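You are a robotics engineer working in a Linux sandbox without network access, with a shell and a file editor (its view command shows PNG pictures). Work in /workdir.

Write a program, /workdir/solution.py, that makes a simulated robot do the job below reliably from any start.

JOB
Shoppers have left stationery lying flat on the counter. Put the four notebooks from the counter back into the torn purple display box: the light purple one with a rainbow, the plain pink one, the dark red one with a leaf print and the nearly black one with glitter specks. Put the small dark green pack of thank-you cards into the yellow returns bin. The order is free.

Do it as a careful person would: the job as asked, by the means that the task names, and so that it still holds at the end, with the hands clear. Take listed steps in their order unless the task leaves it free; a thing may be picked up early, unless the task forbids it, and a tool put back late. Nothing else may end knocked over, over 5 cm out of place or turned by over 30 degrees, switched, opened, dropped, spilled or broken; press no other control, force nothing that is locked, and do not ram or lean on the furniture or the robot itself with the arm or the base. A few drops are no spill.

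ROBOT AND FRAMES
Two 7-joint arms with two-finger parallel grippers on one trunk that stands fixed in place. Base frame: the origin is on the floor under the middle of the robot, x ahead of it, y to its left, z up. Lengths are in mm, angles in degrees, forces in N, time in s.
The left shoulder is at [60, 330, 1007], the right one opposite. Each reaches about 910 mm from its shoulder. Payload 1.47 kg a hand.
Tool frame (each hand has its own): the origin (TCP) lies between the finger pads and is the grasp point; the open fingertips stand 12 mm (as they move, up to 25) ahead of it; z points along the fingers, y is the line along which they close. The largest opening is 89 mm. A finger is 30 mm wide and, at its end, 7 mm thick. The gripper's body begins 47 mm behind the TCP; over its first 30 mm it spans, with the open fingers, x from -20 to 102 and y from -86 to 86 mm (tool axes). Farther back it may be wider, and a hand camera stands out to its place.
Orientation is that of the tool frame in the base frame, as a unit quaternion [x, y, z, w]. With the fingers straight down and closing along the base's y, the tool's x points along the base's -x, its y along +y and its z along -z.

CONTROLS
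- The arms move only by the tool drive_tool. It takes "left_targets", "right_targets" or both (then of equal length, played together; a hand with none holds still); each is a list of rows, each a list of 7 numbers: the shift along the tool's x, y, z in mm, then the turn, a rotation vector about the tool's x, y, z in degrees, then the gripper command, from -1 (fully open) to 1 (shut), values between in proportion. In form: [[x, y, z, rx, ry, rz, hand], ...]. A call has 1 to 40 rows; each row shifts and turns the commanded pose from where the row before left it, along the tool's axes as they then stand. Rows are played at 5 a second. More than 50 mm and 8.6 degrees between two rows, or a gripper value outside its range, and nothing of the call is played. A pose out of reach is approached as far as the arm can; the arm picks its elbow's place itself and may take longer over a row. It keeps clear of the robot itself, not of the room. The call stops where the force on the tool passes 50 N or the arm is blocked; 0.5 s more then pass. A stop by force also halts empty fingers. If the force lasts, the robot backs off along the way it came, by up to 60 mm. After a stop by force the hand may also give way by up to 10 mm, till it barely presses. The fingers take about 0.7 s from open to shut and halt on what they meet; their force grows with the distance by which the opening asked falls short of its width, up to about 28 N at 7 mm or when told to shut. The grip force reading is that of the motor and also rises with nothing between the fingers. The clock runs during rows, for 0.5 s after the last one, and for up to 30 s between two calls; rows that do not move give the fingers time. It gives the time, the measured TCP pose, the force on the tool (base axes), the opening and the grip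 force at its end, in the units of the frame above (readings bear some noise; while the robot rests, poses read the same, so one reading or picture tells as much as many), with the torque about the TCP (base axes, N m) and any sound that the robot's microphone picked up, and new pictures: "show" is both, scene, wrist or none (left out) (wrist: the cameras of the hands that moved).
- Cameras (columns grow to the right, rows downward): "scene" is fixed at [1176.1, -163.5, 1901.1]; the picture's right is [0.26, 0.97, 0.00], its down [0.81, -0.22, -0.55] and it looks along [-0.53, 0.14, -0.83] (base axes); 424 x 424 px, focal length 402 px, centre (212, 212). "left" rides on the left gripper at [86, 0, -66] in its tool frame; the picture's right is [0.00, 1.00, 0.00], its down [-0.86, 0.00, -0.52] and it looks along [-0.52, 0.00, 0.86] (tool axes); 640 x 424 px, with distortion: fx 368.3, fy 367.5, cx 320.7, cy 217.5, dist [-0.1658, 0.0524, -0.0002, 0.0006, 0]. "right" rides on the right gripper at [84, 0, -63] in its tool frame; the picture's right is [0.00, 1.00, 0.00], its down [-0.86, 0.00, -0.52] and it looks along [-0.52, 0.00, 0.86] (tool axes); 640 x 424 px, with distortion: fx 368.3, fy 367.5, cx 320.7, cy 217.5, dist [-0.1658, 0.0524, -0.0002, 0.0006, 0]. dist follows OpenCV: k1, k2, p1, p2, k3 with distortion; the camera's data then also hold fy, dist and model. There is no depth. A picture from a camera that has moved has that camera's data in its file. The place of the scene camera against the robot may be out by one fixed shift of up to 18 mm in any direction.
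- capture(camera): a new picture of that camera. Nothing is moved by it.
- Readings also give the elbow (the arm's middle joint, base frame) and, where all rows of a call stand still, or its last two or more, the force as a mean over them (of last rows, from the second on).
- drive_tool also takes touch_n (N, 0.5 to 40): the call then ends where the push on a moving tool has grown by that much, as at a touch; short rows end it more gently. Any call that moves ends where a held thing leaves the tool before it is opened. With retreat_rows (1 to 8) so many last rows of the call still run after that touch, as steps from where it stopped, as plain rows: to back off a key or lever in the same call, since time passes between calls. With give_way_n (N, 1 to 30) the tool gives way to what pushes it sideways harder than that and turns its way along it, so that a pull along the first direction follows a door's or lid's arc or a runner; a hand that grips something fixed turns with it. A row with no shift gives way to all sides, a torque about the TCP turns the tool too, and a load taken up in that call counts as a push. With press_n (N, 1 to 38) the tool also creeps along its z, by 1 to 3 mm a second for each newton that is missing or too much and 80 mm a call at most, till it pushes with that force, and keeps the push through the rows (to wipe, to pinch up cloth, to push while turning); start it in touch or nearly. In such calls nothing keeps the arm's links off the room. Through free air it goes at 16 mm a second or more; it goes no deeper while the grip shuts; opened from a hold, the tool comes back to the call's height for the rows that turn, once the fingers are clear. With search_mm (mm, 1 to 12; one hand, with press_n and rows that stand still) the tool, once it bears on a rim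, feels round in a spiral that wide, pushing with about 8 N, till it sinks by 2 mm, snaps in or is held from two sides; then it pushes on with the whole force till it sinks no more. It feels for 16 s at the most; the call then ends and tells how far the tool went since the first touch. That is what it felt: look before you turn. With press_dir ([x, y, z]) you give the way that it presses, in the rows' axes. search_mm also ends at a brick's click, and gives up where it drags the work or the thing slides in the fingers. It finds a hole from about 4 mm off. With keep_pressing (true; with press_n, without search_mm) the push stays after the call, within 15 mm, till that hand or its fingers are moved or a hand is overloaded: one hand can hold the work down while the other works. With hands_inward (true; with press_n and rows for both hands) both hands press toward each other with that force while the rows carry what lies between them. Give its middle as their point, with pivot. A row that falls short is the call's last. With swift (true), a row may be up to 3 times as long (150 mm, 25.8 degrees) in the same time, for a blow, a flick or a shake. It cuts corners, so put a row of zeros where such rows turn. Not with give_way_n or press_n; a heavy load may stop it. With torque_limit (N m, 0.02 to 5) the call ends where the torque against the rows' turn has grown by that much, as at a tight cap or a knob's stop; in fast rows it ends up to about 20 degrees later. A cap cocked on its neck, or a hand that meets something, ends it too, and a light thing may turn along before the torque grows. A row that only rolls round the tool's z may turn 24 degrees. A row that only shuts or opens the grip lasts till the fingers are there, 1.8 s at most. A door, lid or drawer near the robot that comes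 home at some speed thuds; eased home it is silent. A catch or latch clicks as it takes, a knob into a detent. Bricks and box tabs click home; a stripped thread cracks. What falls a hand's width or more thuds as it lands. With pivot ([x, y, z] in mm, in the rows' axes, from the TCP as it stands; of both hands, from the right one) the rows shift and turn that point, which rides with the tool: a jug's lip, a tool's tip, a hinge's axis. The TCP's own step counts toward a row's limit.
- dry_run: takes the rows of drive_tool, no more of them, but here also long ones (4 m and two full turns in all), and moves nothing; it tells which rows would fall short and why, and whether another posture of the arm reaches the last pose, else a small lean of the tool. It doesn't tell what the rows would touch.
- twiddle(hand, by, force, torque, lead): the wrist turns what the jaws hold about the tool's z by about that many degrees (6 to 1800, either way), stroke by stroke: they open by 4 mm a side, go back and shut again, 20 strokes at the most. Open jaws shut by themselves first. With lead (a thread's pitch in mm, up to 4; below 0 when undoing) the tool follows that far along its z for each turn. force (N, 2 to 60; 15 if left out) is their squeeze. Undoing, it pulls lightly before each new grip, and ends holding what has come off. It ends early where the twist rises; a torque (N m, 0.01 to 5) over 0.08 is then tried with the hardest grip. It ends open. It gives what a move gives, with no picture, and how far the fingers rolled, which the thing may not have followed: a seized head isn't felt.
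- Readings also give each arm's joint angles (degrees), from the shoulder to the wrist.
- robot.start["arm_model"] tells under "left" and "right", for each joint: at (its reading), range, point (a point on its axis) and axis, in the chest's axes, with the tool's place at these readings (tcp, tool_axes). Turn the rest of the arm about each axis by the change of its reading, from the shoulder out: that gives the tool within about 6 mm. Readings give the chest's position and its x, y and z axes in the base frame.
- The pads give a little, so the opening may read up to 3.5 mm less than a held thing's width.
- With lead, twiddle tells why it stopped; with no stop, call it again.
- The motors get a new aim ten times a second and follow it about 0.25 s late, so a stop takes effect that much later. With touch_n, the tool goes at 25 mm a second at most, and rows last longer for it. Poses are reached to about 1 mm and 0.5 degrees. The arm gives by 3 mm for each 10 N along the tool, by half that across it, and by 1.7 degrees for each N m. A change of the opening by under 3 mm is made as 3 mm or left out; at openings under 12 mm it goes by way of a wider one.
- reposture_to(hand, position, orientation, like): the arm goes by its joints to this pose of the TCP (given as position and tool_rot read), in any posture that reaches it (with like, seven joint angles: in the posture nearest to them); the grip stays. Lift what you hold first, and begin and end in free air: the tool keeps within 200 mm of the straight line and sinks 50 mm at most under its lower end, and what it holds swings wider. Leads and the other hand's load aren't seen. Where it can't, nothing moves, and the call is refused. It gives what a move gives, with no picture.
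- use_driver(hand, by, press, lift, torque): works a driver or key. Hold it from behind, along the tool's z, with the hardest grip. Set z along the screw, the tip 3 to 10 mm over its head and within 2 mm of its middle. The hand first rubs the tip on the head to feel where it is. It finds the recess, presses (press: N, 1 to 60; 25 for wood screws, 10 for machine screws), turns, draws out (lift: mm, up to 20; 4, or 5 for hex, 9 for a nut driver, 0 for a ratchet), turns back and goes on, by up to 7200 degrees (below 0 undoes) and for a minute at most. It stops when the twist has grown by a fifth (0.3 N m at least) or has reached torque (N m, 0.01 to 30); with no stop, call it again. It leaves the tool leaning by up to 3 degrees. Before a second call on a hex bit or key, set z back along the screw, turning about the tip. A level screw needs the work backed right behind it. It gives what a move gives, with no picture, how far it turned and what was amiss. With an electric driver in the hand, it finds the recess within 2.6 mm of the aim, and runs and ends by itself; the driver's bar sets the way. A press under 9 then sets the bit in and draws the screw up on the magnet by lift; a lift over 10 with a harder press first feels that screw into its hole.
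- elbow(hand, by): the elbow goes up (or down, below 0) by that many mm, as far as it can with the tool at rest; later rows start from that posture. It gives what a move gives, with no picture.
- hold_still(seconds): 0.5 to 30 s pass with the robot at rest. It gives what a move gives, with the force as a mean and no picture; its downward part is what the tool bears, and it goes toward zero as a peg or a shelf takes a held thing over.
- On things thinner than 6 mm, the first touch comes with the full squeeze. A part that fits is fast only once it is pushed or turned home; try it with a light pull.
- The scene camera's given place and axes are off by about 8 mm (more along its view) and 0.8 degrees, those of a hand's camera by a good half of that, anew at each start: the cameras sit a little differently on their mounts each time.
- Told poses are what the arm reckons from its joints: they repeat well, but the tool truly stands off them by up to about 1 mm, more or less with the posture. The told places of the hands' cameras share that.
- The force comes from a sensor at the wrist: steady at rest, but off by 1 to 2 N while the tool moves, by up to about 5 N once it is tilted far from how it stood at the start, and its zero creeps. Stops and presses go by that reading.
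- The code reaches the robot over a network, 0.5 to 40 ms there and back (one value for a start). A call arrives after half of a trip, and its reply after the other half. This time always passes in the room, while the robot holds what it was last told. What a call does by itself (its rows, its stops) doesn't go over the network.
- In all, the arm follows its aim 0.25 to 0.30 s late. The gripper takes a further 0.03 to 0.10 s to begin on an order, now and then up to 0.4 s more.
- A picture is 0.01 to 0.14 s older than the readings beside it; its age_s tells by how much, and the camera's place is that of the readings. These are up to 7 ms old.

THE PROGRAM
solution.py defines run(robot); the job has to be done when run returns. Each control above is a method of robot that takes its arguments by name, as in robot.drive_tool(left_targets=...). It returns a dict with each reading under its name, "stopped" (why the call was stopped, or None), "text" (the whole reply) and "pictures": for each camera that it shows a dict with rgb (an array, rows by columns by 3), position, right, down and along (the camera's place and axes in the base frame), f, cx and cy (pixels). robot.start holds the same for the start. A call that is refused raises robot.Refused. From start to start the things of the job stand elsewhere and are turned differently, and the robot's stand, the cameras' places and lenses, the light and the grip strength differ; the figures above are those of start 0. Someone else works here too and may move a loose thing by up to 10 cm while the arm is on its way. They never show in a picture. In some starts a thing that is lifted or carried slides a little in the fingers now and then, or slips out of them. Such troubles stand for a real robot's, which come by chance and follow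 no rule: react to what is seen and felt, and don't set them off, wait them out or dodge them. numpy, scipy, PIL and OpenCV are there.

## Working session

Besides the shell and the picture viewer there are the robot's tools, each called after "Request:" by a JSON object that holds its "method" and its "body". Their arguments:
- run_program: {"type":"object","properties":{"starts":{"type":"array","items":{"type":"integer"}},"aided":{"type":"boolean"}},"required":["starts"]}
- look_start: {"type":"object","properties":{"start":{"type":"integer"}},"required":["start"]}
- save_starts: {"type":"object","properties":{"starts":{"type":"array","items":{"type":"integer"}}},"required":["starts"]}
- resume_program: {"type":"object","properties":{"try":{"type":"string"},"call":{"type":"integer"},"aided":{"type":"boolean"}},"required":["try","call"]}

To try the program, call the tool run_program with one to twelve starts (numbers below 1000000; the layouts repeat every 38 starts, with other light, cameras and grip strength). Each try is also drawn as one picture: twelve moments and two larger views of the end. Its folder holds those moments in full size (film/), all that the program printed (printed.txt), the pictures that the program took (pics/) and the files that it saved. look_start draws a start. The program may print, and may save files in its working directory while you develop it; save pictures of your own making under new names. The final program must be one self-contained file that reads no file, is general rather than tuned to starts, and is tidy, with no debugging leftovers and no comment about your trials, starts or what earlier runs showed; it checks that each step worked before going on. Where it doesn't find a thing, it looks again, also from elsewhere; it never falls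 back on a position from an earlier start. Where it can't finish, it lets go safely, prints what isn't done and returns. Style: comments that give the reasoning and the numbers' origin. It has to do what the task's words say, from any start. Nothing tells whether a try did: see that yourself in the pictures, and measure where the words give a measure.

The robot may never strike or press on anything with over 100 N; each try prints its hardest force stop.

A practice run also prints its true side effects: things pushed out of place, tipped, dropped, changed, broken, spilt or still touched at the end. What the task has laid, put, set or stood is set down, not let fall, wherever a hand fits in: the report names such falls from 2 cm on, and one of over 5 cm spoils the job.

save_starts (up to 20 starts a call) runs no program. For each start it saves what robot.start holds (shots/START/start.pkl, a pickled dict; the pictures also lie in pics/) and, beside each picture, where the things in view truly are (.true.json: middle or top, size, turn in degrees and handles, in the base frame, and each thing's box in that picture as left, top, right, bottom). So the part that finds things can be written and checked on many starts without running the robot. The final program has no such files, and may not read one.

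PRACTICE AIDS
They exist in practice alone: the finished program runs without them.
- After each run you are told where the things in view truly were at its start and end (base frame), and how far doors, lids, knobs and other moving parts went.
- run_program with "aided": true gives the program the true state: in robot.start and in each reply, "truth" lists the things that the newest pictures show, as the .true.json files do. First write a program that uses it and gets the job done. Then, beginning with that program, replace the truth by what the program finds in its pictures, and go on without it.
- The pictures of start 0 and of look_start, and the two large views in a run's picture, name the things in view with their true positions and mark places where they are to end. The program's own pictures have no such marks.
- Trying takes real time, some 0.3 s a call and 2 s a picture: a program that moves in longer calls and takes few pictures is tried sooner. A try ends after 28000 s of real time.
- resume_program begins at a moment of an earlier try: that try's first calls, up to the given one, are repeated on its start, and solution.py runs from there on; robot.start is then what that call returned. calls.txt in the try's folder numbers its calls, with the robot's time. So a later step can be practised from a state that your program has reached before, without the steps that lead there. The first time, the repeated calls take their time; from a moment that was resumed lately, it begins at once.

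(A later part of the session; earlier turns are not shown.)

Request:
{"method": "run_program", "body": {"starts": [161,162,163,169,170,171,178,180,181,183,184,185], "aided": false}}

```text
start 161: the program ran to its end; ended at 435 s after 260 calls; force stops 0; side effects: none; picture: runs/032_start161/film.png
truly, at the start (base frame, mm): rainbow notebook middle [372.0, 198.0, 863.0], turned 171.0 degrees; torn display box top [661.0, 260.0, 863.0], turned -90.0 degrees; plain notebook middle [370.0, 420.0, 863.0], turned -12.0 degrees; leaf notebook middle [553.0, -23.0, 863.0], turned 77.0 degrees; glitter notebook middle [374.0, -179.0, 863.0], turned 13.0 degrees; small thank-you card pack middle [557.0, -434.0, 865.0], turned 114.0 degrees; returns bin middle [758.0, 15.0, 902.0], turned 92.0 degrees
truly, at the end (base frame, mm): 
truly, parts that move: torn box flap turns from 88 (shut) to 0 (open) degrees: -0 at the start, -0 to -0 on the way, -0 at the end; price checker switch turns from -12 (shut) to 12 (open) degrees: 12 at the start, 12 to 12 on the way, 12 at the end; void key slides from 0 (shut) to 3 (open) mm: -0 at the start, -0 to -0 on the way, -0 at the end; clear key slides from 0 (shut) to 3 (open) mm: -0 at the start, -0 to -0 on the way, -0 at the end; top stock chest drawer slides from 0 (shut) to 615 (open) mm: 0 at the start, 0 to 0 on the way, 0 at the end; second stock chest drawer slides from 0 (shut) to 615 (open) mm: 0 at the start, 0 to 0 on the way, 0 at the end; print key slides from 0 (shut) to 3 (open) mm: -0 at the start, -0 to -0 on the way, -0 at the end; left counter cupboard door turns from 0 (shut) to 108 (open) degrees: 0 at the start, 0 to 0 on the way, 0 at the end

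start 162: the program ran to its end; ended at 532 s after 320 calls; force stops 0; side effects: none; picture: runs/032_start162/film.png
truly, at the start (base frame, mm): rainbow notebook middle [372.0, 234.0, 863.0], turned 83.0 degrees; torn display box top [611.0, 310.0, 863.0], turned -90.0 degrees; plain notebook middle [358.0, 424.0, 863.0], turned -104.0 degrees; leaf notebook middle [370.0, 60.0, 863.0], turned -90.0 degrees; glitter notebook middle [372.0, -97.0, 863.0], turned 168.0 degrees; small thank-you card pack middle [502.0, -411.0, 865.0], turned -49.0 degrees; returns bin middle [590.0, 60.0, 902.0], turned -90.0 degrees; price checker switch middle [556.0, -113.0, 899.0], turned to 12.0 degrees (shut -12.0, open 12.0); void key middle [556.0, -190.0, 898.0], slid to -0.0 (shut 0.0, open 3.0); clear key middle [556.0, -250.0, 898.0], slid to -0.0 (shut 0.0, open 3.0); torn box flap middle [505.0, 302.0, 870.0], turned to -0.0 degrees (shut 88.0, open 0.0); torn display box middle [610.0, 310.0, 944.0], turned -90.0 degrees
truly, at the end (base frame, mm): 
truly, parts that move: price checker switch turns from -12 (shut) to 12 (open) degrees: 12 at the start, 12 to 12 on the way, 12 at the end; void key slides from 0 (shut) to 3 (open) mm: -0 at the start, -0 to -0 on the way, -0 at the end; clear key slides from 0 (shut) to 3 (open) mm: -0 at the start, -0 to -0 on the way, -0 at the end; torn box flap turns from 88 (shut) to 0 (open) degrees: -0 at the start, -0 to -0 on the way, -0 at the end; top stock chest drawer slides from 0 (shut) to 615 (open) mm: 0 at the start, 0 to 0 on the way, 0 at the end; second stock chest drawer slides from 0 (shut) to 615 (open) mm: 0 at the start, 0 to 0 on the way, 0 at the end; left counter cupboard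 door turns from 0 (shut) to 108 (open) degrees: 0 at the start, 0 to 0 on the way, 0 at the end; print key slides from 0 (shut) to 3 (open) mm: -0 at the start, -0 to -0 on the way, -0 at the end
rainbow notebook: the rainbow notebook is not in the left hand

start 163: the program ran to its end; ended at 430 s after 256 calls; force stops 0; side effects: none; picture: runs/032_start163/film.png
truly, at the start (base frame, mm): rainbow notebook middle [373.0, 221.0, 863.0], turned 108.0 degrees; torn display box top [611.0, 310.0, 863.0], turned -90.0 degrees; plain notebook middle [351.0, 444.0, 863.0], turned -155.0 degrees; leaf notebook middle [370.0, 60.0, 863.0], turned -90.0 degrees; glitter notebook middle [370.0, -90.0, 863.0], turned -90.0 degrees; small thank-you card pack middle [311.0, -449.0, 865.0], turned 88.0 degrees; returns bin middle [590.0, 60.0, 902.0], turned -90.0 degrees
truly, at the end (base frame, mm): 
truly, parts that move: torn box flap turns from 88 (shut) to 0 (open) degrees: -0 at the start, -0 to -0 on the way, -0 at the end; top stock chest drawer slides from 0 (shut) to 615 (open) mm: 0 at the start, 0 to 0 on the way, 0 at the end; price checker switch turns from -12 (shut) to 12 (open) degrees: 12 at the start, 12 to 12 on the way, 12 at the end; void key slides from 0 (shut) to 3 (open) mm: -0 at the start, -0 to -0 on the way, -0 at the end; clear key slides from 0 (shut) to 3 (open) mm: -0 at the start, -0 to -0 on the way, -0 at the end; second stock chest drawer slides from 0 (shut) to 615 (open) mm: 0 at the start, 0 to 0 on the way, 0 at the end; left counter cupboard door turns from 0 (shut) to 108 (open) degrees: 0 at the start, 0 to 0 on the way, 0 at the end; print key slides from 0 (shut) to 3 (open) mm: -0 at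 the start, -0 to -0 on the way, -0 at the end

start 169: the program ran to its end; ended at 694 s after 557 calls; force stops 0; side effects: notebook on the floor; notebook was dropped, not set down; leaf notebook was let fall 85 cm into its place; picture: runs/032_start169/film.png
truly, at the start (base frame, mm): rainbow notebook middle [433.0, 66.0, 863.0], turned -64.0 degrees; torn display box top [566.0, 298.0, 863.0], turned -45.0 degrees; plain notebook middle [253.0, 214.0, 863.0], turned -123.0 degrees; leaf notebook middle [541.0, -60.0, 863.0], turned 143.0 degrees; glitter notebook middle [670.0, -193.0, 863.0], turned 34.0 degrees; small thank-you card pack middle [826.0, -305.0, 865.0], turned -1.0 degrees; returns bin middle [728.0, 106.0, 902.0], turned -45.0 degrees
truly, at the end (base frame, mm): rainbow notebook middle [626.0, 221.0, 936.0], turned -133.0 degrees; torn display box top [566.0, 297.0, 863.0], turned -45.0 degrees; plain notebook middle [632.0, 242.0, 935.0], turned 46.0 degrees; glitter notebook middle [486.0, 348.0, 937.0], turned 49.0 degrees; small thank-you card pack middle [758.0, 140.0, 868.0], turned -46.0 degrees; returns bin middle [730.0, 107.0, 902.0], turned -45.0 degrees; clear key middle [923.0, -137.0, 898.0], slid to -0.0 (shut 0.0, open 3.0); void key middle [881.0, -95.0, 898.0], slid to -0.0 (shut 0.0, open 3.0); coin middle [1188.0, -382.0, 861.0], turned -45.0 degrees; price checker switch middle [826.0, -40.0, 899.0], turned to 12.0 degrees (shut -12.0, open 12.0); coin middle [1216.0, -424.0, 861.0], turned -45.0 degrees
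truly, parts that move: torn box flap turns from 88 (shut) to 0 (open) degrees: -0 at the start, -0 to -0 on the way, -0 at the end; price checker switch turns from -12 (shut) to 12 (open) degrees: 12 at the start, 12 to 12 on the way, 12 at the end; void key slides from 0 (shut) to 3 (open) mm: -0 at the start, -0 to -0 on the way, -0 at the end; clear key slides from 0 (shut) to 3 (open) mm: -0 at the start, -0 to -0 on the way, -0 at the end; top stock chest drawer slides from 0 (shut) to 615 (open) mm: 0 at the start, 0 to 0 on the way, 0 at the end; second stock chest drawer slides from 0 (shut) to 615 (open) mm: 0 at the start, 0 to 0 on the way, 0 at the end; left counter cupboard door turns from 0 (shut) to 108 (open) degrees: 0 at the start, 0 to 0 on the way, 0 at the end; print key slides from 0 (shut) to 3 (open) mm: -0 at the start, -0 to -0 on the way, -0 at the end
leaf notebook: the leaf notebook is not in the left hand
leaf notebook: the leaf notebook is not to be seen on the counter
leaf notebook: the leaf notebook is not to be seen on the counter
leaf notebook: the leaf notebook is not to be seen on the counter
leaf notebook: the leaf notebook is not to be seen on the counter
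leaf notebook: the leaf notebook is not to be seen on the counter
leaf notebook: the leaf notebook is not to be seen on the counter
leaf notebook: the leaf notebook is not to be seen on the counter
Not done: the leaf notebook is not in the box.

start 170: the program ran to its end; ended at 491 s after 297 calls; force stops 0; side effects: none; picture: runs/032_start170/film.png
truly, at the start (base frame, mm): rainbow notebook middle [446.0, 32.0, 863.0], turned 33.0 degrees; torn display box top [566.0, 227.0, 863.0], turned -45.0 degrees; plain notebook middle [292.0, 124.0, 863.0], turned 133.0 degrees; leaf notebook middle [674.0, -15.0, 863.0], turned -161.0 degrees; glitter notebook middle [672.0, -284.0, 863.0], turned 32.0 degrees; small thank-you card pack middle [878.0, -283.0, 865.0], turned -43.0 degrees; returns bin middle [817.0, 132.0, 902.0], turned -136.0 degrees; torn box flap middle [497.0, 146.0, 870.0], turned to -0.0 degrees (shut 88.0, open 0.0); torn display box middle [566.0, 226.0, 944.0], turned -45.0 degrees
truly, at the end (base frame, mm): rainbow notebook middle [633.0, 169.0, 936.0], turned 47.0 degrees; torn display box top [567.0, 227.0, 863.0], turned -45.0 degrees; plain notebook middle [502.0, 296.0, 937.0], turned 49.0 degrees; leaf notebook middle [623.0, 178.0, 935.0], turned -133.0 degrees; glitter notebook middle [633.0, 150.0, 937.0], turned 47.0 degrees; small thank-you card pack middle [847.0, 101.0, 868.0], turned -136.0 degrees; returns bin middle [818.0, 131.0, 902.0], turned -136.0 degrees
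truly, parts that move: torn box flap turns from 88 (shut) to 0 (open) degrees: -0 at the start, -0 to -0 on the way, -0 at the end; top stock chest drawer slides from 0 (shut) to 615 (open) mm: 0 at the start, 0 to 0 on the way, 0 at the end; price checker switch turns from -12 (shut) to 12 (open) degrees: 12 at the start, 12 to 12 on the way, 12 at the end; void key slides from 0 (shut) to 3 (open) mm: -0 at the start, -0 to -0 on the way, -0 at the end; clear key slides from 0 (shut) to 3 (open) mm: -0 at the start, -0 to -0 on the way, -0 at the end; left counter cupboard door turns from 0 (shut) to 108 (open) degrees: 0 at the start, 0 to 0 on the way, 0 at the end; second stock chest drawer slides from 0 (shut) to 615 (open) mm: 0 at the start, 0 to 0 on the way, 0 at the end

start 171: the program ran to its end; ended at 605 s after 350 calls; force stops 0; side effects: none; picture: runs/032_start171/film.png
truly, at the start (base frame, mm): rainbow notebook middle [310.0, 270.0, 863.0], turned -90.0 degrees; torn display box top [561.0, 360.0, 863.0], turned -90.0 degrees; plain notebook middle [346.0, 457.0, 863.0], turned -49.0 degrees; leaf notebook middle [320.0, 110.0, 863.0], turned -90.0 degrees; glitter notebook middle [353.0, -47.0, 863.0], turned -96.0 degrees; small thank-you card pack middle [312.0, -399.0, 865.0], turned -36.0 degrees; returns bin middle [561.0, 100.0, 902.0], turned 96.0 degrees; price checker switch middle [506.0, -63.0, 899.0], turned to 12.0 degrees (shut -12.0, open 12.0); void key middle [506.0, -140.0, 898.0], slid to -0.0 (shut 0.0, open 3.0); clear key middle [506.0, -200.0, 898.0], slid to -0.0 (shut 0.0, open 3.0); torn box flap middle [455.0, 352.0, 870.0], turned to -0.0 degrees (shut 88.0, open 0.0); torn display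 box middle [560.0, 360.0, 944.0], turned -90.0 degrees
truly, at the end (base frame, mm): rainbow notebook middle [559.0, 261.0, 937.0], turned -178.0 degrees; torn display box top [561.0, 360.0, 863.0], turned -90.0 degrees; plain notebook middle [568.0, 454.0, 936.0], turned 5.0 degrees; leaf notebook middle [559.0, 443.0, 936.0], turned 5.0 degrees; glitter notebook middle [575.0, 273.0, 936.0], turned -178.0 degrees; small thank-you card pack middle [561.0, 128.0, 868.0], turned -175.0 degrees; returns bin middle [560.0, 103.0, 902.0], turned 95.0 degrees
truly, parts that move: price checker switch turns from -12 (shut) to 12 (open) degrees: 12 at the start, 12 to 12 on the way, 12 at the end; void key slides from 0 (shut) to 3 (open) mm: -0 at the start, -0 to -0 on the way, -0 at the end; clear key slides from 0 (shut) to 3 (open) mm: -0 at the start, -0 to -0 on the way, -0 at the end; torn box flap turns from 88 (shut) to 0 (open) degrees: -0 at the start, -0 to -0 on the way, -0 at the end; top stock chest drawer slides from 0 (shut) to 615 (open) mm: 0 at the start, 0 to 0 on the way, 0 at the end; second stock chest drawer slides from 0 (shut) to 615 (open) mm: 0 at the start, 0 to 0 on the way, 0 at the end; left counter cupboard door turns from 0 (shut) to 108 (open) degrees: 0 at the start, 0 to 0 on the way, 0 at the end; print key slides from 0 (shut) to 3 (open) mm: -0 at the start, -0 to -0 on the way, -0 at the end
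leaf notebook: the leaf notebook is not in the left hand
leaf notebook: the leaf notebook is not in the left hand

start 178: the program ran to its end; ended at 475 s after 273 calls; force stops 0; side effects: none; picture: runs/032_start178/film.png
truly, at the start (base frame, mm): rainbow notebook middle [328.0, 142.0, 863.0], turned -92.0 degrees; torn display box top [590.0, 234.0, 863.0], turned -97.0 degrees; plain notebook middle [342.0, 366.0, 863.0], turned 143.0 degrees; leaf notebook middle [379.0, -49.0, 863.0], turned 88.0 degrees; glitter notebook middle [370.0, -190.0, 863.0], turned -90.0 degrees; small thank-you card pack middle [381.0, -491.0, 865.0], turned 63.0 degrees; returns bin middle [590.0, -40.0, 902.0], turned -90.0 degrees; torn box flap middle [484.0, 238.0, 870.0], turned to -0.0 degrees (shut 88.0, open 0.0); torn display box middle [589.0, 234.0, 944.0], turned -97.0 degrees
truly, at the end (base frame, mm): rainbow notebook middle [575.0, 305.0, 938.0], turned -3.0 degrees; torn display box top [590.0, 234.0, 863.0], turned -97.0 degrees; plain notebook middle [571.0, 136.0, 937.0], turned 175.0 degrees; leaf notebook middle [600.0, 327.0, 937.0], turned -3.0 degrees; glitter notebook middle [591.0, 146.0, 936.0], turned -5.0 degrees; small thank-you card pack middle [633.0, -41.0, 868.0], turned 90.0 degrees; returns bin middle [590.0, -40.0, 902.0], turned -90.0 degrees
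truly, parts that move: torn box flap turns from 88 (shut) to 0 (open) degrees: -0 at the start, -0 to -0 on the way, -0 at the end; price checker switch turns from -12 (shut) to 12 (open) degrees: 12 at the start, 12 to 12 on the way, 12 at the end; void key slides from 0 (shut) to 3 (open) mm: -0 at the start, -0 to -0 on the way, -0 at the end; clear key slides from 0 (shut) to 3 (open) mm: -0 at the start, -0 to -0 on the way, -0 at the end; top stock chest drawer slides from 0 (shut) to 615 (open) mm: 0 at the start, 0 to 0 on the way, 0 at the end; second stock chest drawer slides from 0 (shut) to 615 (open) mm: 0 at the start, 0 to 0 on the way, 0 at the end; left counter cupboard door turns from 0 (shut) to 108 (open) degrees: 0 at the start, 0 to 0 on the way, 0 at the end; print key slides from 0 (shut) to 3 (open) mm: -0 at the start, -0 to -0 on the way, -0 at the end

start 180: the program ran to its end; ended at 413 s after 251 calls; force stops 0; side effects: none; picture: runs/032_start180/film.png
truly, at the start (base frame, mm): rainbow notebook middle [417.0, 21.0, 863.0], turned -45.0 degrees; plain notebook middle [319.0, 156.0, 863.0], turned 12.0 degrees; leaf notebook middle [533.0, -130.0, 863.0], turned 132.0 degrees; glitter notebook middle [664.0, -210.0, 863.0], turned 44.0 degrees; small thank-you card pack middle [873.0, -353.0, 865.0], turned -67.0 degrees; returns bin middle [703.0, 51.0, 902.0], turned 134.0 degrees; torn display box middle [499.0, 235.0, 944.0], turned 136.0 degrees
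truly, at the end (base frame, mm): rainbow notebook middle [566.0, 171.0, 936.0], turned 51.0 degrees; torn display box top [499.0, 234.0, 863.0], turned 136.0 degrees; plain notebook middle [426.0, 282.0, 936.0], turned 47.0 degrees; leaf notebook middle [551.0, 168.0, 936.0], turned 51.0 degrees; glitter notebook middle [437.0, 314.0, 937.0], turned -133.0 degrees; small thank-you card pack middle [733.0, 83.0, 868.0], turned -46.0 degrees; returns bin middle [704.0, 51.0, 902.0], turned 134.0 degrees; sealed note card case middle [424.0, 721.0, 1600.0], turned -44.0 degrees
truly, parts that move: torn box flap turns from 88 (shut) to 0 (open) degrees: 0.2 at the start, 0.1 to 0.2 on the way, 0.1 at the end; price checker switch turns from -12 (shut) to 12 (open) degrees: 12 at the start, 12 to 12 on the way, 12 at the end; void key slides from 0 (shut) to 3 (open) mm: -0 at the start, -0 to -0 on the way, -0 at the end; clear key slides from 0 (shut) to 3 (open) mm: -0 at the start, -0 to -0 on the way, -0 at the end; top stock chest drawer slides from 0 (shut) to 615 (open) mm: 0 at the start, 0 to 0 on the way, 0 at the end; second stock chest drawer slides from 0 (shut) to 615 (open) mm: 0 at the start, 0 to 0 on the way, 0 at the end; print key slides from 0 (shut) to 3 (open) mm: -0 at the start, -0 to -0 on the way, -0 at the end; left counter cupboard door turns from 0 (shut) to 108 (open) degrees: 0 at the start, 0 to 0 on the way, 0 at the end

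start 181: the program ran to its end; ended at 485 s after 265 calls; force stops 0; side effects: none; picture: runs/032_start181/film.png
truly, at the start (base frame, mm): rainbow notebook middle [411.0, 66.0, 863.0], turned 118.0 degrees; torn display box top [531.0, 263.0, 863.0], turned -45.0 degrees; plain notebook middle [245.0, 142.0, 863.0], turned 52.0 degrees; leaf notebook middle [507.0, -91.0, 863.0], turned -47.0 degrees; glitter notebook middle [693.0, -172.0, 863.0], turned 146.0 degrees; small thank-you card pack middle [890.0, -328.0, 865.0], turned 77.0 degrees; returns bin middle [757.0, 122.0, 902.0], turned 37.0 degrees; torn box flap middle [462.0, 182.0, 870.0], turned to -0.0 degrees (shut 88.0, open 0.0); torn display box middle [530.0, 262.0, 944.0], turned -45.0 degrees
truly, at the end (base frame, mm): rainbow notebook middle [594.0, 203.0, 936.0], turned 47.0 degrees; torn display box top [531.0, 262.0, 863.0], turned -45.0 degrees; plain notebook middle [459.0, 324.0, 937.0], turned 49.0 degrees; leaf notebook middle [605.0, 197.0, 937.0], turned -133.0 degrees; glitter notebook middle [590.0, 216.0, 934.0], turned -133.0 degrees; small thank-you card pack middle [781.0, 133.0, 868.0], turned 127.0 degrees; returns bin middle [757.0, 122.0, 902.0], turned 37.0 degrees
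truly, parts that move: torn box flap turns from 88 (shut) to 0 (open) degrees: -0 at the start, -0 to -0 on the way, -0 at the end; price checker switch turns from -12 (shut) to 12 (open) degrees: 12 at the start, 12 to 12 on the way, 12 at the end; void key slides from 0 (shut) to 3 (open) mm: -0 at the start, -0 to -0 on the way, -0 at the end; clear key slides from 0 (shut) to 3 (open) mm: -0 at the start, -0 to -0 on the way, -0 at the end; top stock chest drawer slides from 0 (shut) to 615 (open) mm: 0 at the start, 0 to 0 on the way, 0 at the end; left counter cupboard door turns from 0 (shut) to 108 (open) degrees: 0 at the start, 0 to 0 on the way, 0 at the end; second stock chest drawer slides from 0 (shut) to 615 (open) mm: 0 at the start, 0 to 0 on the way, 0 at the end; print key slides from 0 (shut) to 3 (open) mm: -0 at the start, -0 to -0 on the way, -0 at the end

start 183: the program ran to its end; ended at 452 s after 245 calls; force stops 0; side effects: none; picture: runs/032_start183/film.png
truly, at the start (base frame, mm): rainbow notebook middle [407.0, 31.0, 863.0], turned 98.0 degrees; torn display box top [531.0, 263.0, 863.0], turned -45.0 degrees; plain notebook middle [233.0, 175.0, 863.0], turned -69.0 degrees; leaf notebook middle [537.0, -85.0, 863.0], turned -45.0 degrees; glitter notebook middle [671.0, -162.0, 863.0], turned 42.0 degrees; small thank-you card pack middle [793.0, -306.0, 865.0], turned 115.0 degrees; returns bin middle [759.0, 143.0, 902.0], turned 142.0 degrees; torn box flap middle [462.0, 182.0, 870.0], turned to -0.0 degrees (shut 88.0, open 0.0); torn display box middle [530.0, 262.0, 944.0], turned -45.0 degrees
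truly, at the end (base frame, mm): rainbow notebook middle [604.0, 194.0, 937.0], turned 47.0 degrees; torn display box top [531.0, 262.0, 863.0], turned -45.0 degrees; plain notebook middle [467.0, 326.0, 936.0], turned -130.0 degrees; leaf notebook middle [597.0, 204.0, 936.0], turned -133.0 degrees; glitter notebook middle [590.0, 214.0, 935.0], turned 47.0 degrees; small thank-you card pack middle [785.0, 175.0, 868.0], turned 142.0 degrees; returns bin middle [759.0, 143.0, 902.0], turned 142.0 degrees
truly, parts that move: torn box flap turns from 88 (shut) to 0 (open) degrees: -0 at the start, -0 to -0 on the way, -0 at the end; price checker switch turns from -12 (shut) to 12 (open) degrees: 12 at the start, 12 to 12 on the way, 12 at the end; void key slides from 0 (shut) to 3 (open) mm: -0 at the start, -0 to -0 on the way, -0 at the end; clear key slides from 0 (shut) to 3 (open) mm: -0 at the start, -0 to -0 on the way, -0 at the end; top stock chest drawer slides from 0 (shut) to 615 (open) mm: 0 at the start, 0 to 0 on the way, 0 at the end; second stock chest drawer slides from 0 (shut) to 615 (open) mm: 0 at the start, 0 to 0 on the way, 0 at the end; left counter cupboard door turns from 0 (shut) to 108 (open) degrees: 0 at the start, 0 to 0 on the way, 0 at the end; print key slides from 0 (shut) to 3 (open) mm: -0 at the start, -0 to -0 on the way, -0 at the end

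start 184: the program ran to its end; ended at 444 s after 270 calls; force stops 0; side effects: none; picture: runs/032_start184/film.png
truly, at the start (base frame, mm): rainbow notebook middle [360.0, 220.0, 863.0], turned -90.0 degrees; torn display box top [549.0, 300.0, 863.0], turned 82.0 degrees; plain notebook middle [337.0, 433.0, 863.0], turned 117.0 degrees; leaf notebook middle [338.0, 48.0, 863.0], turned -92.0 degrees; glitter notebook middle [356.0, -100.0, 863.0], turned -78.0 degrees; small thank-you card pack middle [435.0, -477.0, 865.0], turned -43.0 degrees; returns bin middle [661.0, 53.0, 902.0], turned -83.0 degrees; price checker switch middle [556.0, -113.0, 899.0], turned to 12.0 degrees (shut -12.0, open 12.0); void key middle [556.0, -190.0, 898.0], slid to -0.0 (shut 0.0, open 3.0); clear key middle [556.0, -250.0, 898.0], slid to -0.0 (shut 0.0, open 3.0); torn display box middle [550.0, 300.0, 944.0], turned 82.0 degrees
truly, at the end (base frame, mm): rainbow notebook middle [540.0, 218.0, 937.0], turned -6.0 degrees; torn display box top [553.0, 312.0, 863.0], turned 80.0 degrees; plain notebook middle [566.0, 410.0, 937.0], turned 171.0 degrees; leaf notebook middle [544.0, 229.0, 936.0], turned -6.0 degrees; glitter notebook middle [558.0, 394.0, 935.0], turned -9.0 degrees; small thank-you card pack middle [692.0, 65.0, 868.0], turned -74.0 degrees; returns bin middle [662.0, 53.0, 902.0], turned -83.0 degrees
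truly, parts that move: price checker switch turns from -12 (shut) to 12 (open) degrees: 12 at the start, 12 to 12 on the way, 12 at the end; void key slides from 0 (shut) to 3 (open) mm: -0 at the start, -0 to -0 on the way, -0 at the end; clear key slides from 0 (shut) to 3 (open) mm: -0 at the start, -0 to -0 on the way, -0 at the end; torn box flap turns from 88 (shut) to 0 (open) degrees: -0 at the start, -0 to -0 on the way, -0 at the end; top stock chest drawer slides from 0 (shut) to 615 (open) mm: 0 at the start, 0 to 0 on the way, 0 at the end; second stock chest drawer slides from 0 (shut) to 615 (open) mm: 0 at the start, 0 to 0 on the way, 0 at the end; print key slides from 0 (shut) to 3 (open) mm: -0 at the start, -0 to -0 on the way, -0 at the end; label printer lid turns from 0 (shut) to 110 (open) degrees: -0 at the start, -0 to -0 on the way, -0 at the end

start 185: the program ran to its end; ended at 425 s after 247 calls; force stops 0; side effects: none; picture: runs/032_start185/film.png
truly, at the start (base frame, mm): rainbow notebook middle [410.0, 186.0, 863.0], turned 108.0 degrees; torn display box top [617.0, 342.0, 863.0], turned 91.0 degrees; plain notebook middle [408.0, 396.0, 863.0], turned -78.0 degrees; leaf notebook middle [420.0, 10.0, 863.0], turned -90.0 degrees; glitter notebook middle [483.0, -151.0, 863.0], turned 41.0 degrees; small thank-you card pack middle [483.0, -420.0, 865.0], turned -179.0 degrees; returns bin middle [781.0, -9.0, 902.0], turned 95.0 degrees; torn display box middle [618.0, 342.0, 944.0], turned 91.0 degrees
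truly, at the end (base frame, mm): rainbow notebook middle [625.0, 248.0, 937.0], turned 6.0 degrees; torn display box top [617.0, 341.0, 863.0], turned 91.0 degrees; plain notebook middle [624.0, 259.0, 936.0], turned -174.0 degrees; leaf notebook middle [620.0, 281.0, 934.0], turned 6.0 degrees; glitter notebook middle [615.0, 269.0, 935.0], turned 6.0 degrees; small thank-you card pack middle [824.0, -7.0, 868.0], turned 95.0 degrees; returns bin middle [781.0, -9.0, 902.0], turned 95.0 degrees
truly, parts that move: torn box flap turns from 88 (shut) to 0 (open) degrees: -0 at the start, -0 to -0 on the way, -0 at the end; price checker switch turns from -12 (shut) to 12 (open) degrees: 12 at the start, 12 to 12 on the way, 12 at the end; void key slides from 0 (shut) to 3 (open) mm: -0 at the start, -0 to -0 on the way, -0 at the end; clear key slides from 0 (shut) to 3 (open) mm: -0 at the start, -0 to -0 on the way, -0 at the end; top stock chest drawer slides from 0 (shut) to 615 (open) mm: 0 at the start, 0 to 0 on the way, 0 at the end; second stock chest drawer slides from 0 (shut) to 615 (open) mm: 0 at the start, 0 to 0 on the way, 0 at the end; print key slides from 0 (shut) to 3 (open) mm: -0 at the start, -0 to -0 on the way, -0 at the end; label printer lid turns from 0 (shut) to 110 (open) degrees: -0 at the start, -0 to -0 on the way, -0 at the end
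```

View /workdir/runs/032_start169/film.png

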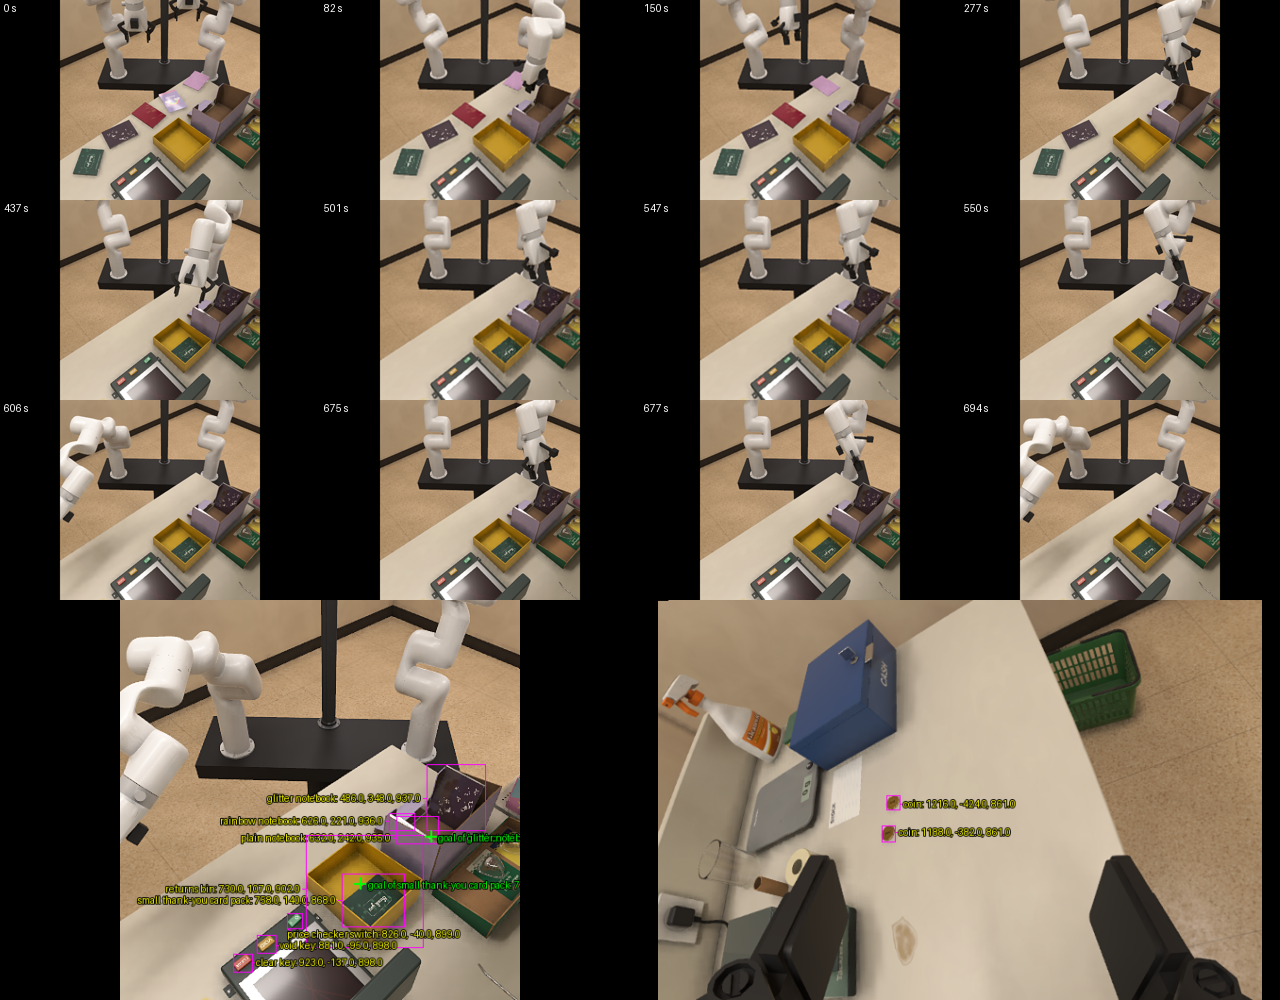

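```bash
cd /workdir && ls runs/032_start169 runs/032_start169/film && ls runs/032_start169/pics | wc -l && cat runs/032_start169/printed.txt && cut -c1-200 runs/032_start169/calls.txt | head -30
```

```text
runs/032_start169:
calls.txt
film
film.png
pics
printed.txt
solution.py

runs/032_start169/film:
00_0s.png
01_82s.png
02_150s.png
03_277s.png
04_437s.png
05_501s.png
06_547s.png
07_550s.png
08_606s.png
09_675s.png
10_677s.png
11_694s.png
332
leaf notebook: the leaf notebook is not in the left hand
leaf notebook: the leaf notebook is not to be seen on the counter
leaf notebook: the leaf notebook is not to be seen on the counter
leaf notebook: the leaf notebook is not to be seen on the counter
leaf notebook: the leaf notebook is not to be seen on the counter
leaf notebook: the leaf notebook is not to be seen on the counter
leaf notebook: the leaf notebook is not to be seen on the counter
leaf notebook: the leaf notebook is not to be seen on the counter
Not done: the leaf notebook is not in the box.
1 1.6 s drive_tool
2 1.6 s capture
3 3.2 s drive_tool
4 3.3 s capture
5 7.9 s reposture_to
6 9.9 s reposture_to
7 12.3 s reposture_to
8 12.4 s dry_run
9 12.4 s capture
10 17.4 s reposture_to
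11 19.5 s reposture_to
12 19.5 s dry_run
13 19.5 s capture
14 19.8 s capture
15 22.6 s reposture_to
16 22.6 s dry_run
17 22.6 s capture
18 22.9 s capture
19 39.3 s reposture_to
20 39.4 s dry_run
21 39.4 s capture
22 41.0 s drive_tool
23 43.7 s drive_tool
24 43.7 s capture
25 45.6 s drive_tool
26 46.9 s drive_tool
27 48.3 s drive_tool
28 48.3 s capture
29 50.6 s reposture_to
30 52.0 s reposture_to
```

```bash
cd /workdir && awk '$2>190 && $2<300' runs/032_start169/calls.txt | tr '\n' ';'; echo; ls runs/032_start169/pics | tr '\n' ' ' | cut -c1-4000
```

```text
112 205.3 s reposture_to;113 207.5 s reposture_to;114 207.7 s dry_run;115 207.7 s capture;116 209.5 s drive_tool;117 212.3 s drive_tool;118 212.3 s capture;119 216.5 s drive_tool;120 217.9 s drive_tool;121 220.3 s drive_tool;122 220.3 s capture;123 222.7 s reposture_to;124 222.8 s dry_run;125 222.8 s capture;126 224.6 s drive_tool;127 227.4 s drive_tool;128 227.4 s capture;129 228.7 s drive_tool;130 230.0 s drive_tool;131 231.7 s drive_tool;132 231.7 s capture;133 234.1 s reposture_to;134 235.5 s reposture_to;135 235.5 s dry_run;136 236.7 s drive_tool;137 236.7 s capture;138 238.0 s drive_tool;139 240.5 s drive_tool;140 241.6 s drive_tool;141 242.8 s drive_tool;142 245.0 s drive_tool;143 246.0 s drive_tool;144 255.2 s reposture_to;145 257.1 s reposture_to;146 259.2 s reposture_to;147 259.2 s dry_run;148 259.2 s capture;149 261.6 s reposture_to;150 261.6 s dry_run;151 261.6 s capture;152 264.3 s reposture_to;153 264.4 s dry_run;154 264.4 s capture;155 267.6 s reposture_to;156 267.6 s dry_run;157 267.6 s capture;158 271.2 s reposture_to;159 274.3 s reposture_to;160 274.3 s dry_run;161 276.3 s drive_tool;162 276.3 s capture;163 276.6 s capture;164 278.9 s reposture_to;165 278.9 s dry_run;166 278.9 s capture;167 279.2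 s capture;168 279.4 s capture;169 279.5 s capture;170 281.3 s reposture_to;171 281.3 s dry_run;172 281.3 s capture;173 283.5 s reposture_to;174 283.5 s dry_run;175 283.5 s capture;176 285.8 s reposture_to;177 287.6 s reposture_to;178 287.6 s dry_run;179 287.6 s capture;180 290.1 s reposture_to;181 290.1 s dry_run;182 290.1 s capture;183 291.8 s reposture_to;184 291.8 s dry_run;185 291.8 s capture;186 292.0 s capture;187 293.2 s drive_tool;188 294.2 s drive_tool;
000_left.json 000_left.png 000_right.json 000_right.png 000_scene.json 000_scene.png 002_left.json 002_left.png 004_right.json 004_right.png 010_right.json 010_right.png 015_left.json 015_left.png 016_scene.json 016_scene.png 019_left.json 019_left.png 020_scene.json 020_scene.png 024_left.json 024_left.png 027_left.json 027_left.png 032_left.json 032_left.png 038_left.json 038_left.png 051_scene.json 051_scene.png 065_left.json 065_left.png 066_scene.json 066_scene.png 071_right.json 071_right.png 075_right.json 075_right.png 077_right.json 077_right.png 081_right.json 081_right.png 084_right.json 084_right.png 089_right.json 089_right.png 091_right.json 091_right.png 095_right.json 095_right.png 099_right.json 099_right.png 106_left.json 106_left.png 116_scene.json 116_scene.png 129_left.json 129_left.png 130_scene.json 130_scene.png 135_left.json 135_left.png 138_left.json 138_left.png 143_left.json 143_left.png 146_left.json 146_left.png 149_left.json 149_left.png 154_left.json 154_left.png 159_left.json 159_left.png 172_right.json 172_right.png 175_right.json 175_right.png 178_right.json 178_right.png 181_right.json 181_right.png 187_left.json 187_left.png 188_scene.json 188_scene.png 191_left.json 191_left.png 192_scene.json 192_scene.png 193_scene.json 193_scene.png 194_scene.json 194_scene.png 197_left.json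 197_left.png 200_left.json 200_left.png 204_right.json 204_right.png 207_right.json 207_right.png 210_right.json 210_right.png 211_scene.json 211_scene.png 217_right.json 217_right.png 220_right.json 220_right.png 224_right.json 224_right.png 226_right.json 226_right.png 230_right.json 230_right.png 234_right.json 234_right.png 240_left.json 240_left.png 258_scene.json 258_scene.png 269_left.json 269_left.png 270_scene.json 270_scene.png 275_right.json 275_right.png 278_right.json 278_right.png 282_right.json 282_right.png 288_right.json 288_right.png 300_scene.json 300_scene.png 310_left.json 310_left.png 311_scene.json 311_scene.png 314_left.json 314_left.png 317_left.json 317_left.png 320_left.json 320_left.png 326_right.json 326_right.png 330_left.json 330_left.png 331_scene.json 331_scene.png 334_left.json 334_left.png 335_scene.json 335_scene.png 336_scene.json 336_scene.png 337_scene.json 337_scene.png 340_left.json 340_left.png 343_left.json 343_left.png 347_right.json 347_right.png 350_right.json 350_right.png 353_right.json 353_right.png 354_scene.json 354_scene.png 361_left.json 361_left.png 364_left.json 364_left.png 367_left.json 367_left.png 372_right.json 372_right.png 377_left.json 377_left.png 378_scene.json 378_scene.png 381_left.json 381_left.png 382_scene.json 382_scene.png 383_scene.json 383_scene.png 384_scene.json 384_scene.png 387_left.json 387_left.png 390_left.json 390_left.png 394_right.json 394_right.png 397_right.json 397_right.png 400_right.json 400_right.png 401_scene.json 401_scene.png 408_left.json 408_left.png 411_left.json 411_left.png 414_left.json 414_left.png 419_right.json 419_right.png 424_left.json 424_left.png 425_scene.json 425_scene.png 428_left.json 428_left.png 429_scene.json 429_scene.png 430_scene.json 430_scene.png 431_scene.json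 431_scene.png 434_left.json 434_left.png 437_left.json 437_left.png 441_right.json 441_right.png 444_right.json 444_right.png 447_right.json 447_right.png 448_scene.json 448_scene.png 455_left.json 455_left.png 458_left.json 458_left.png 461_left.json 461_left.png 466_right.json 466_right.png 470_left.json 470_left.png 471_scene.json 471_scene.png 474_left.json 474_left.png 475_scene.json 475_scene.png 476_scene.json 476_scene.png 477_scene.json 477_scene.png 480_left.json 480_left.png 483_left.json 483_left.png 487_right.json 487_right.png 490_right.json 490_right.png 493_right.json 493_right.png 494_scene.json 494_scene.png 501_left.json 501_left.png 504_left.json 504_left.png 507_left.json 507_left.png 512_right.json 512_right.png 516_left.json 516_left.png 517_scene.json 517_scene.png 520_left.json 520_left.png 521_scene.json 521_scene.pn
```

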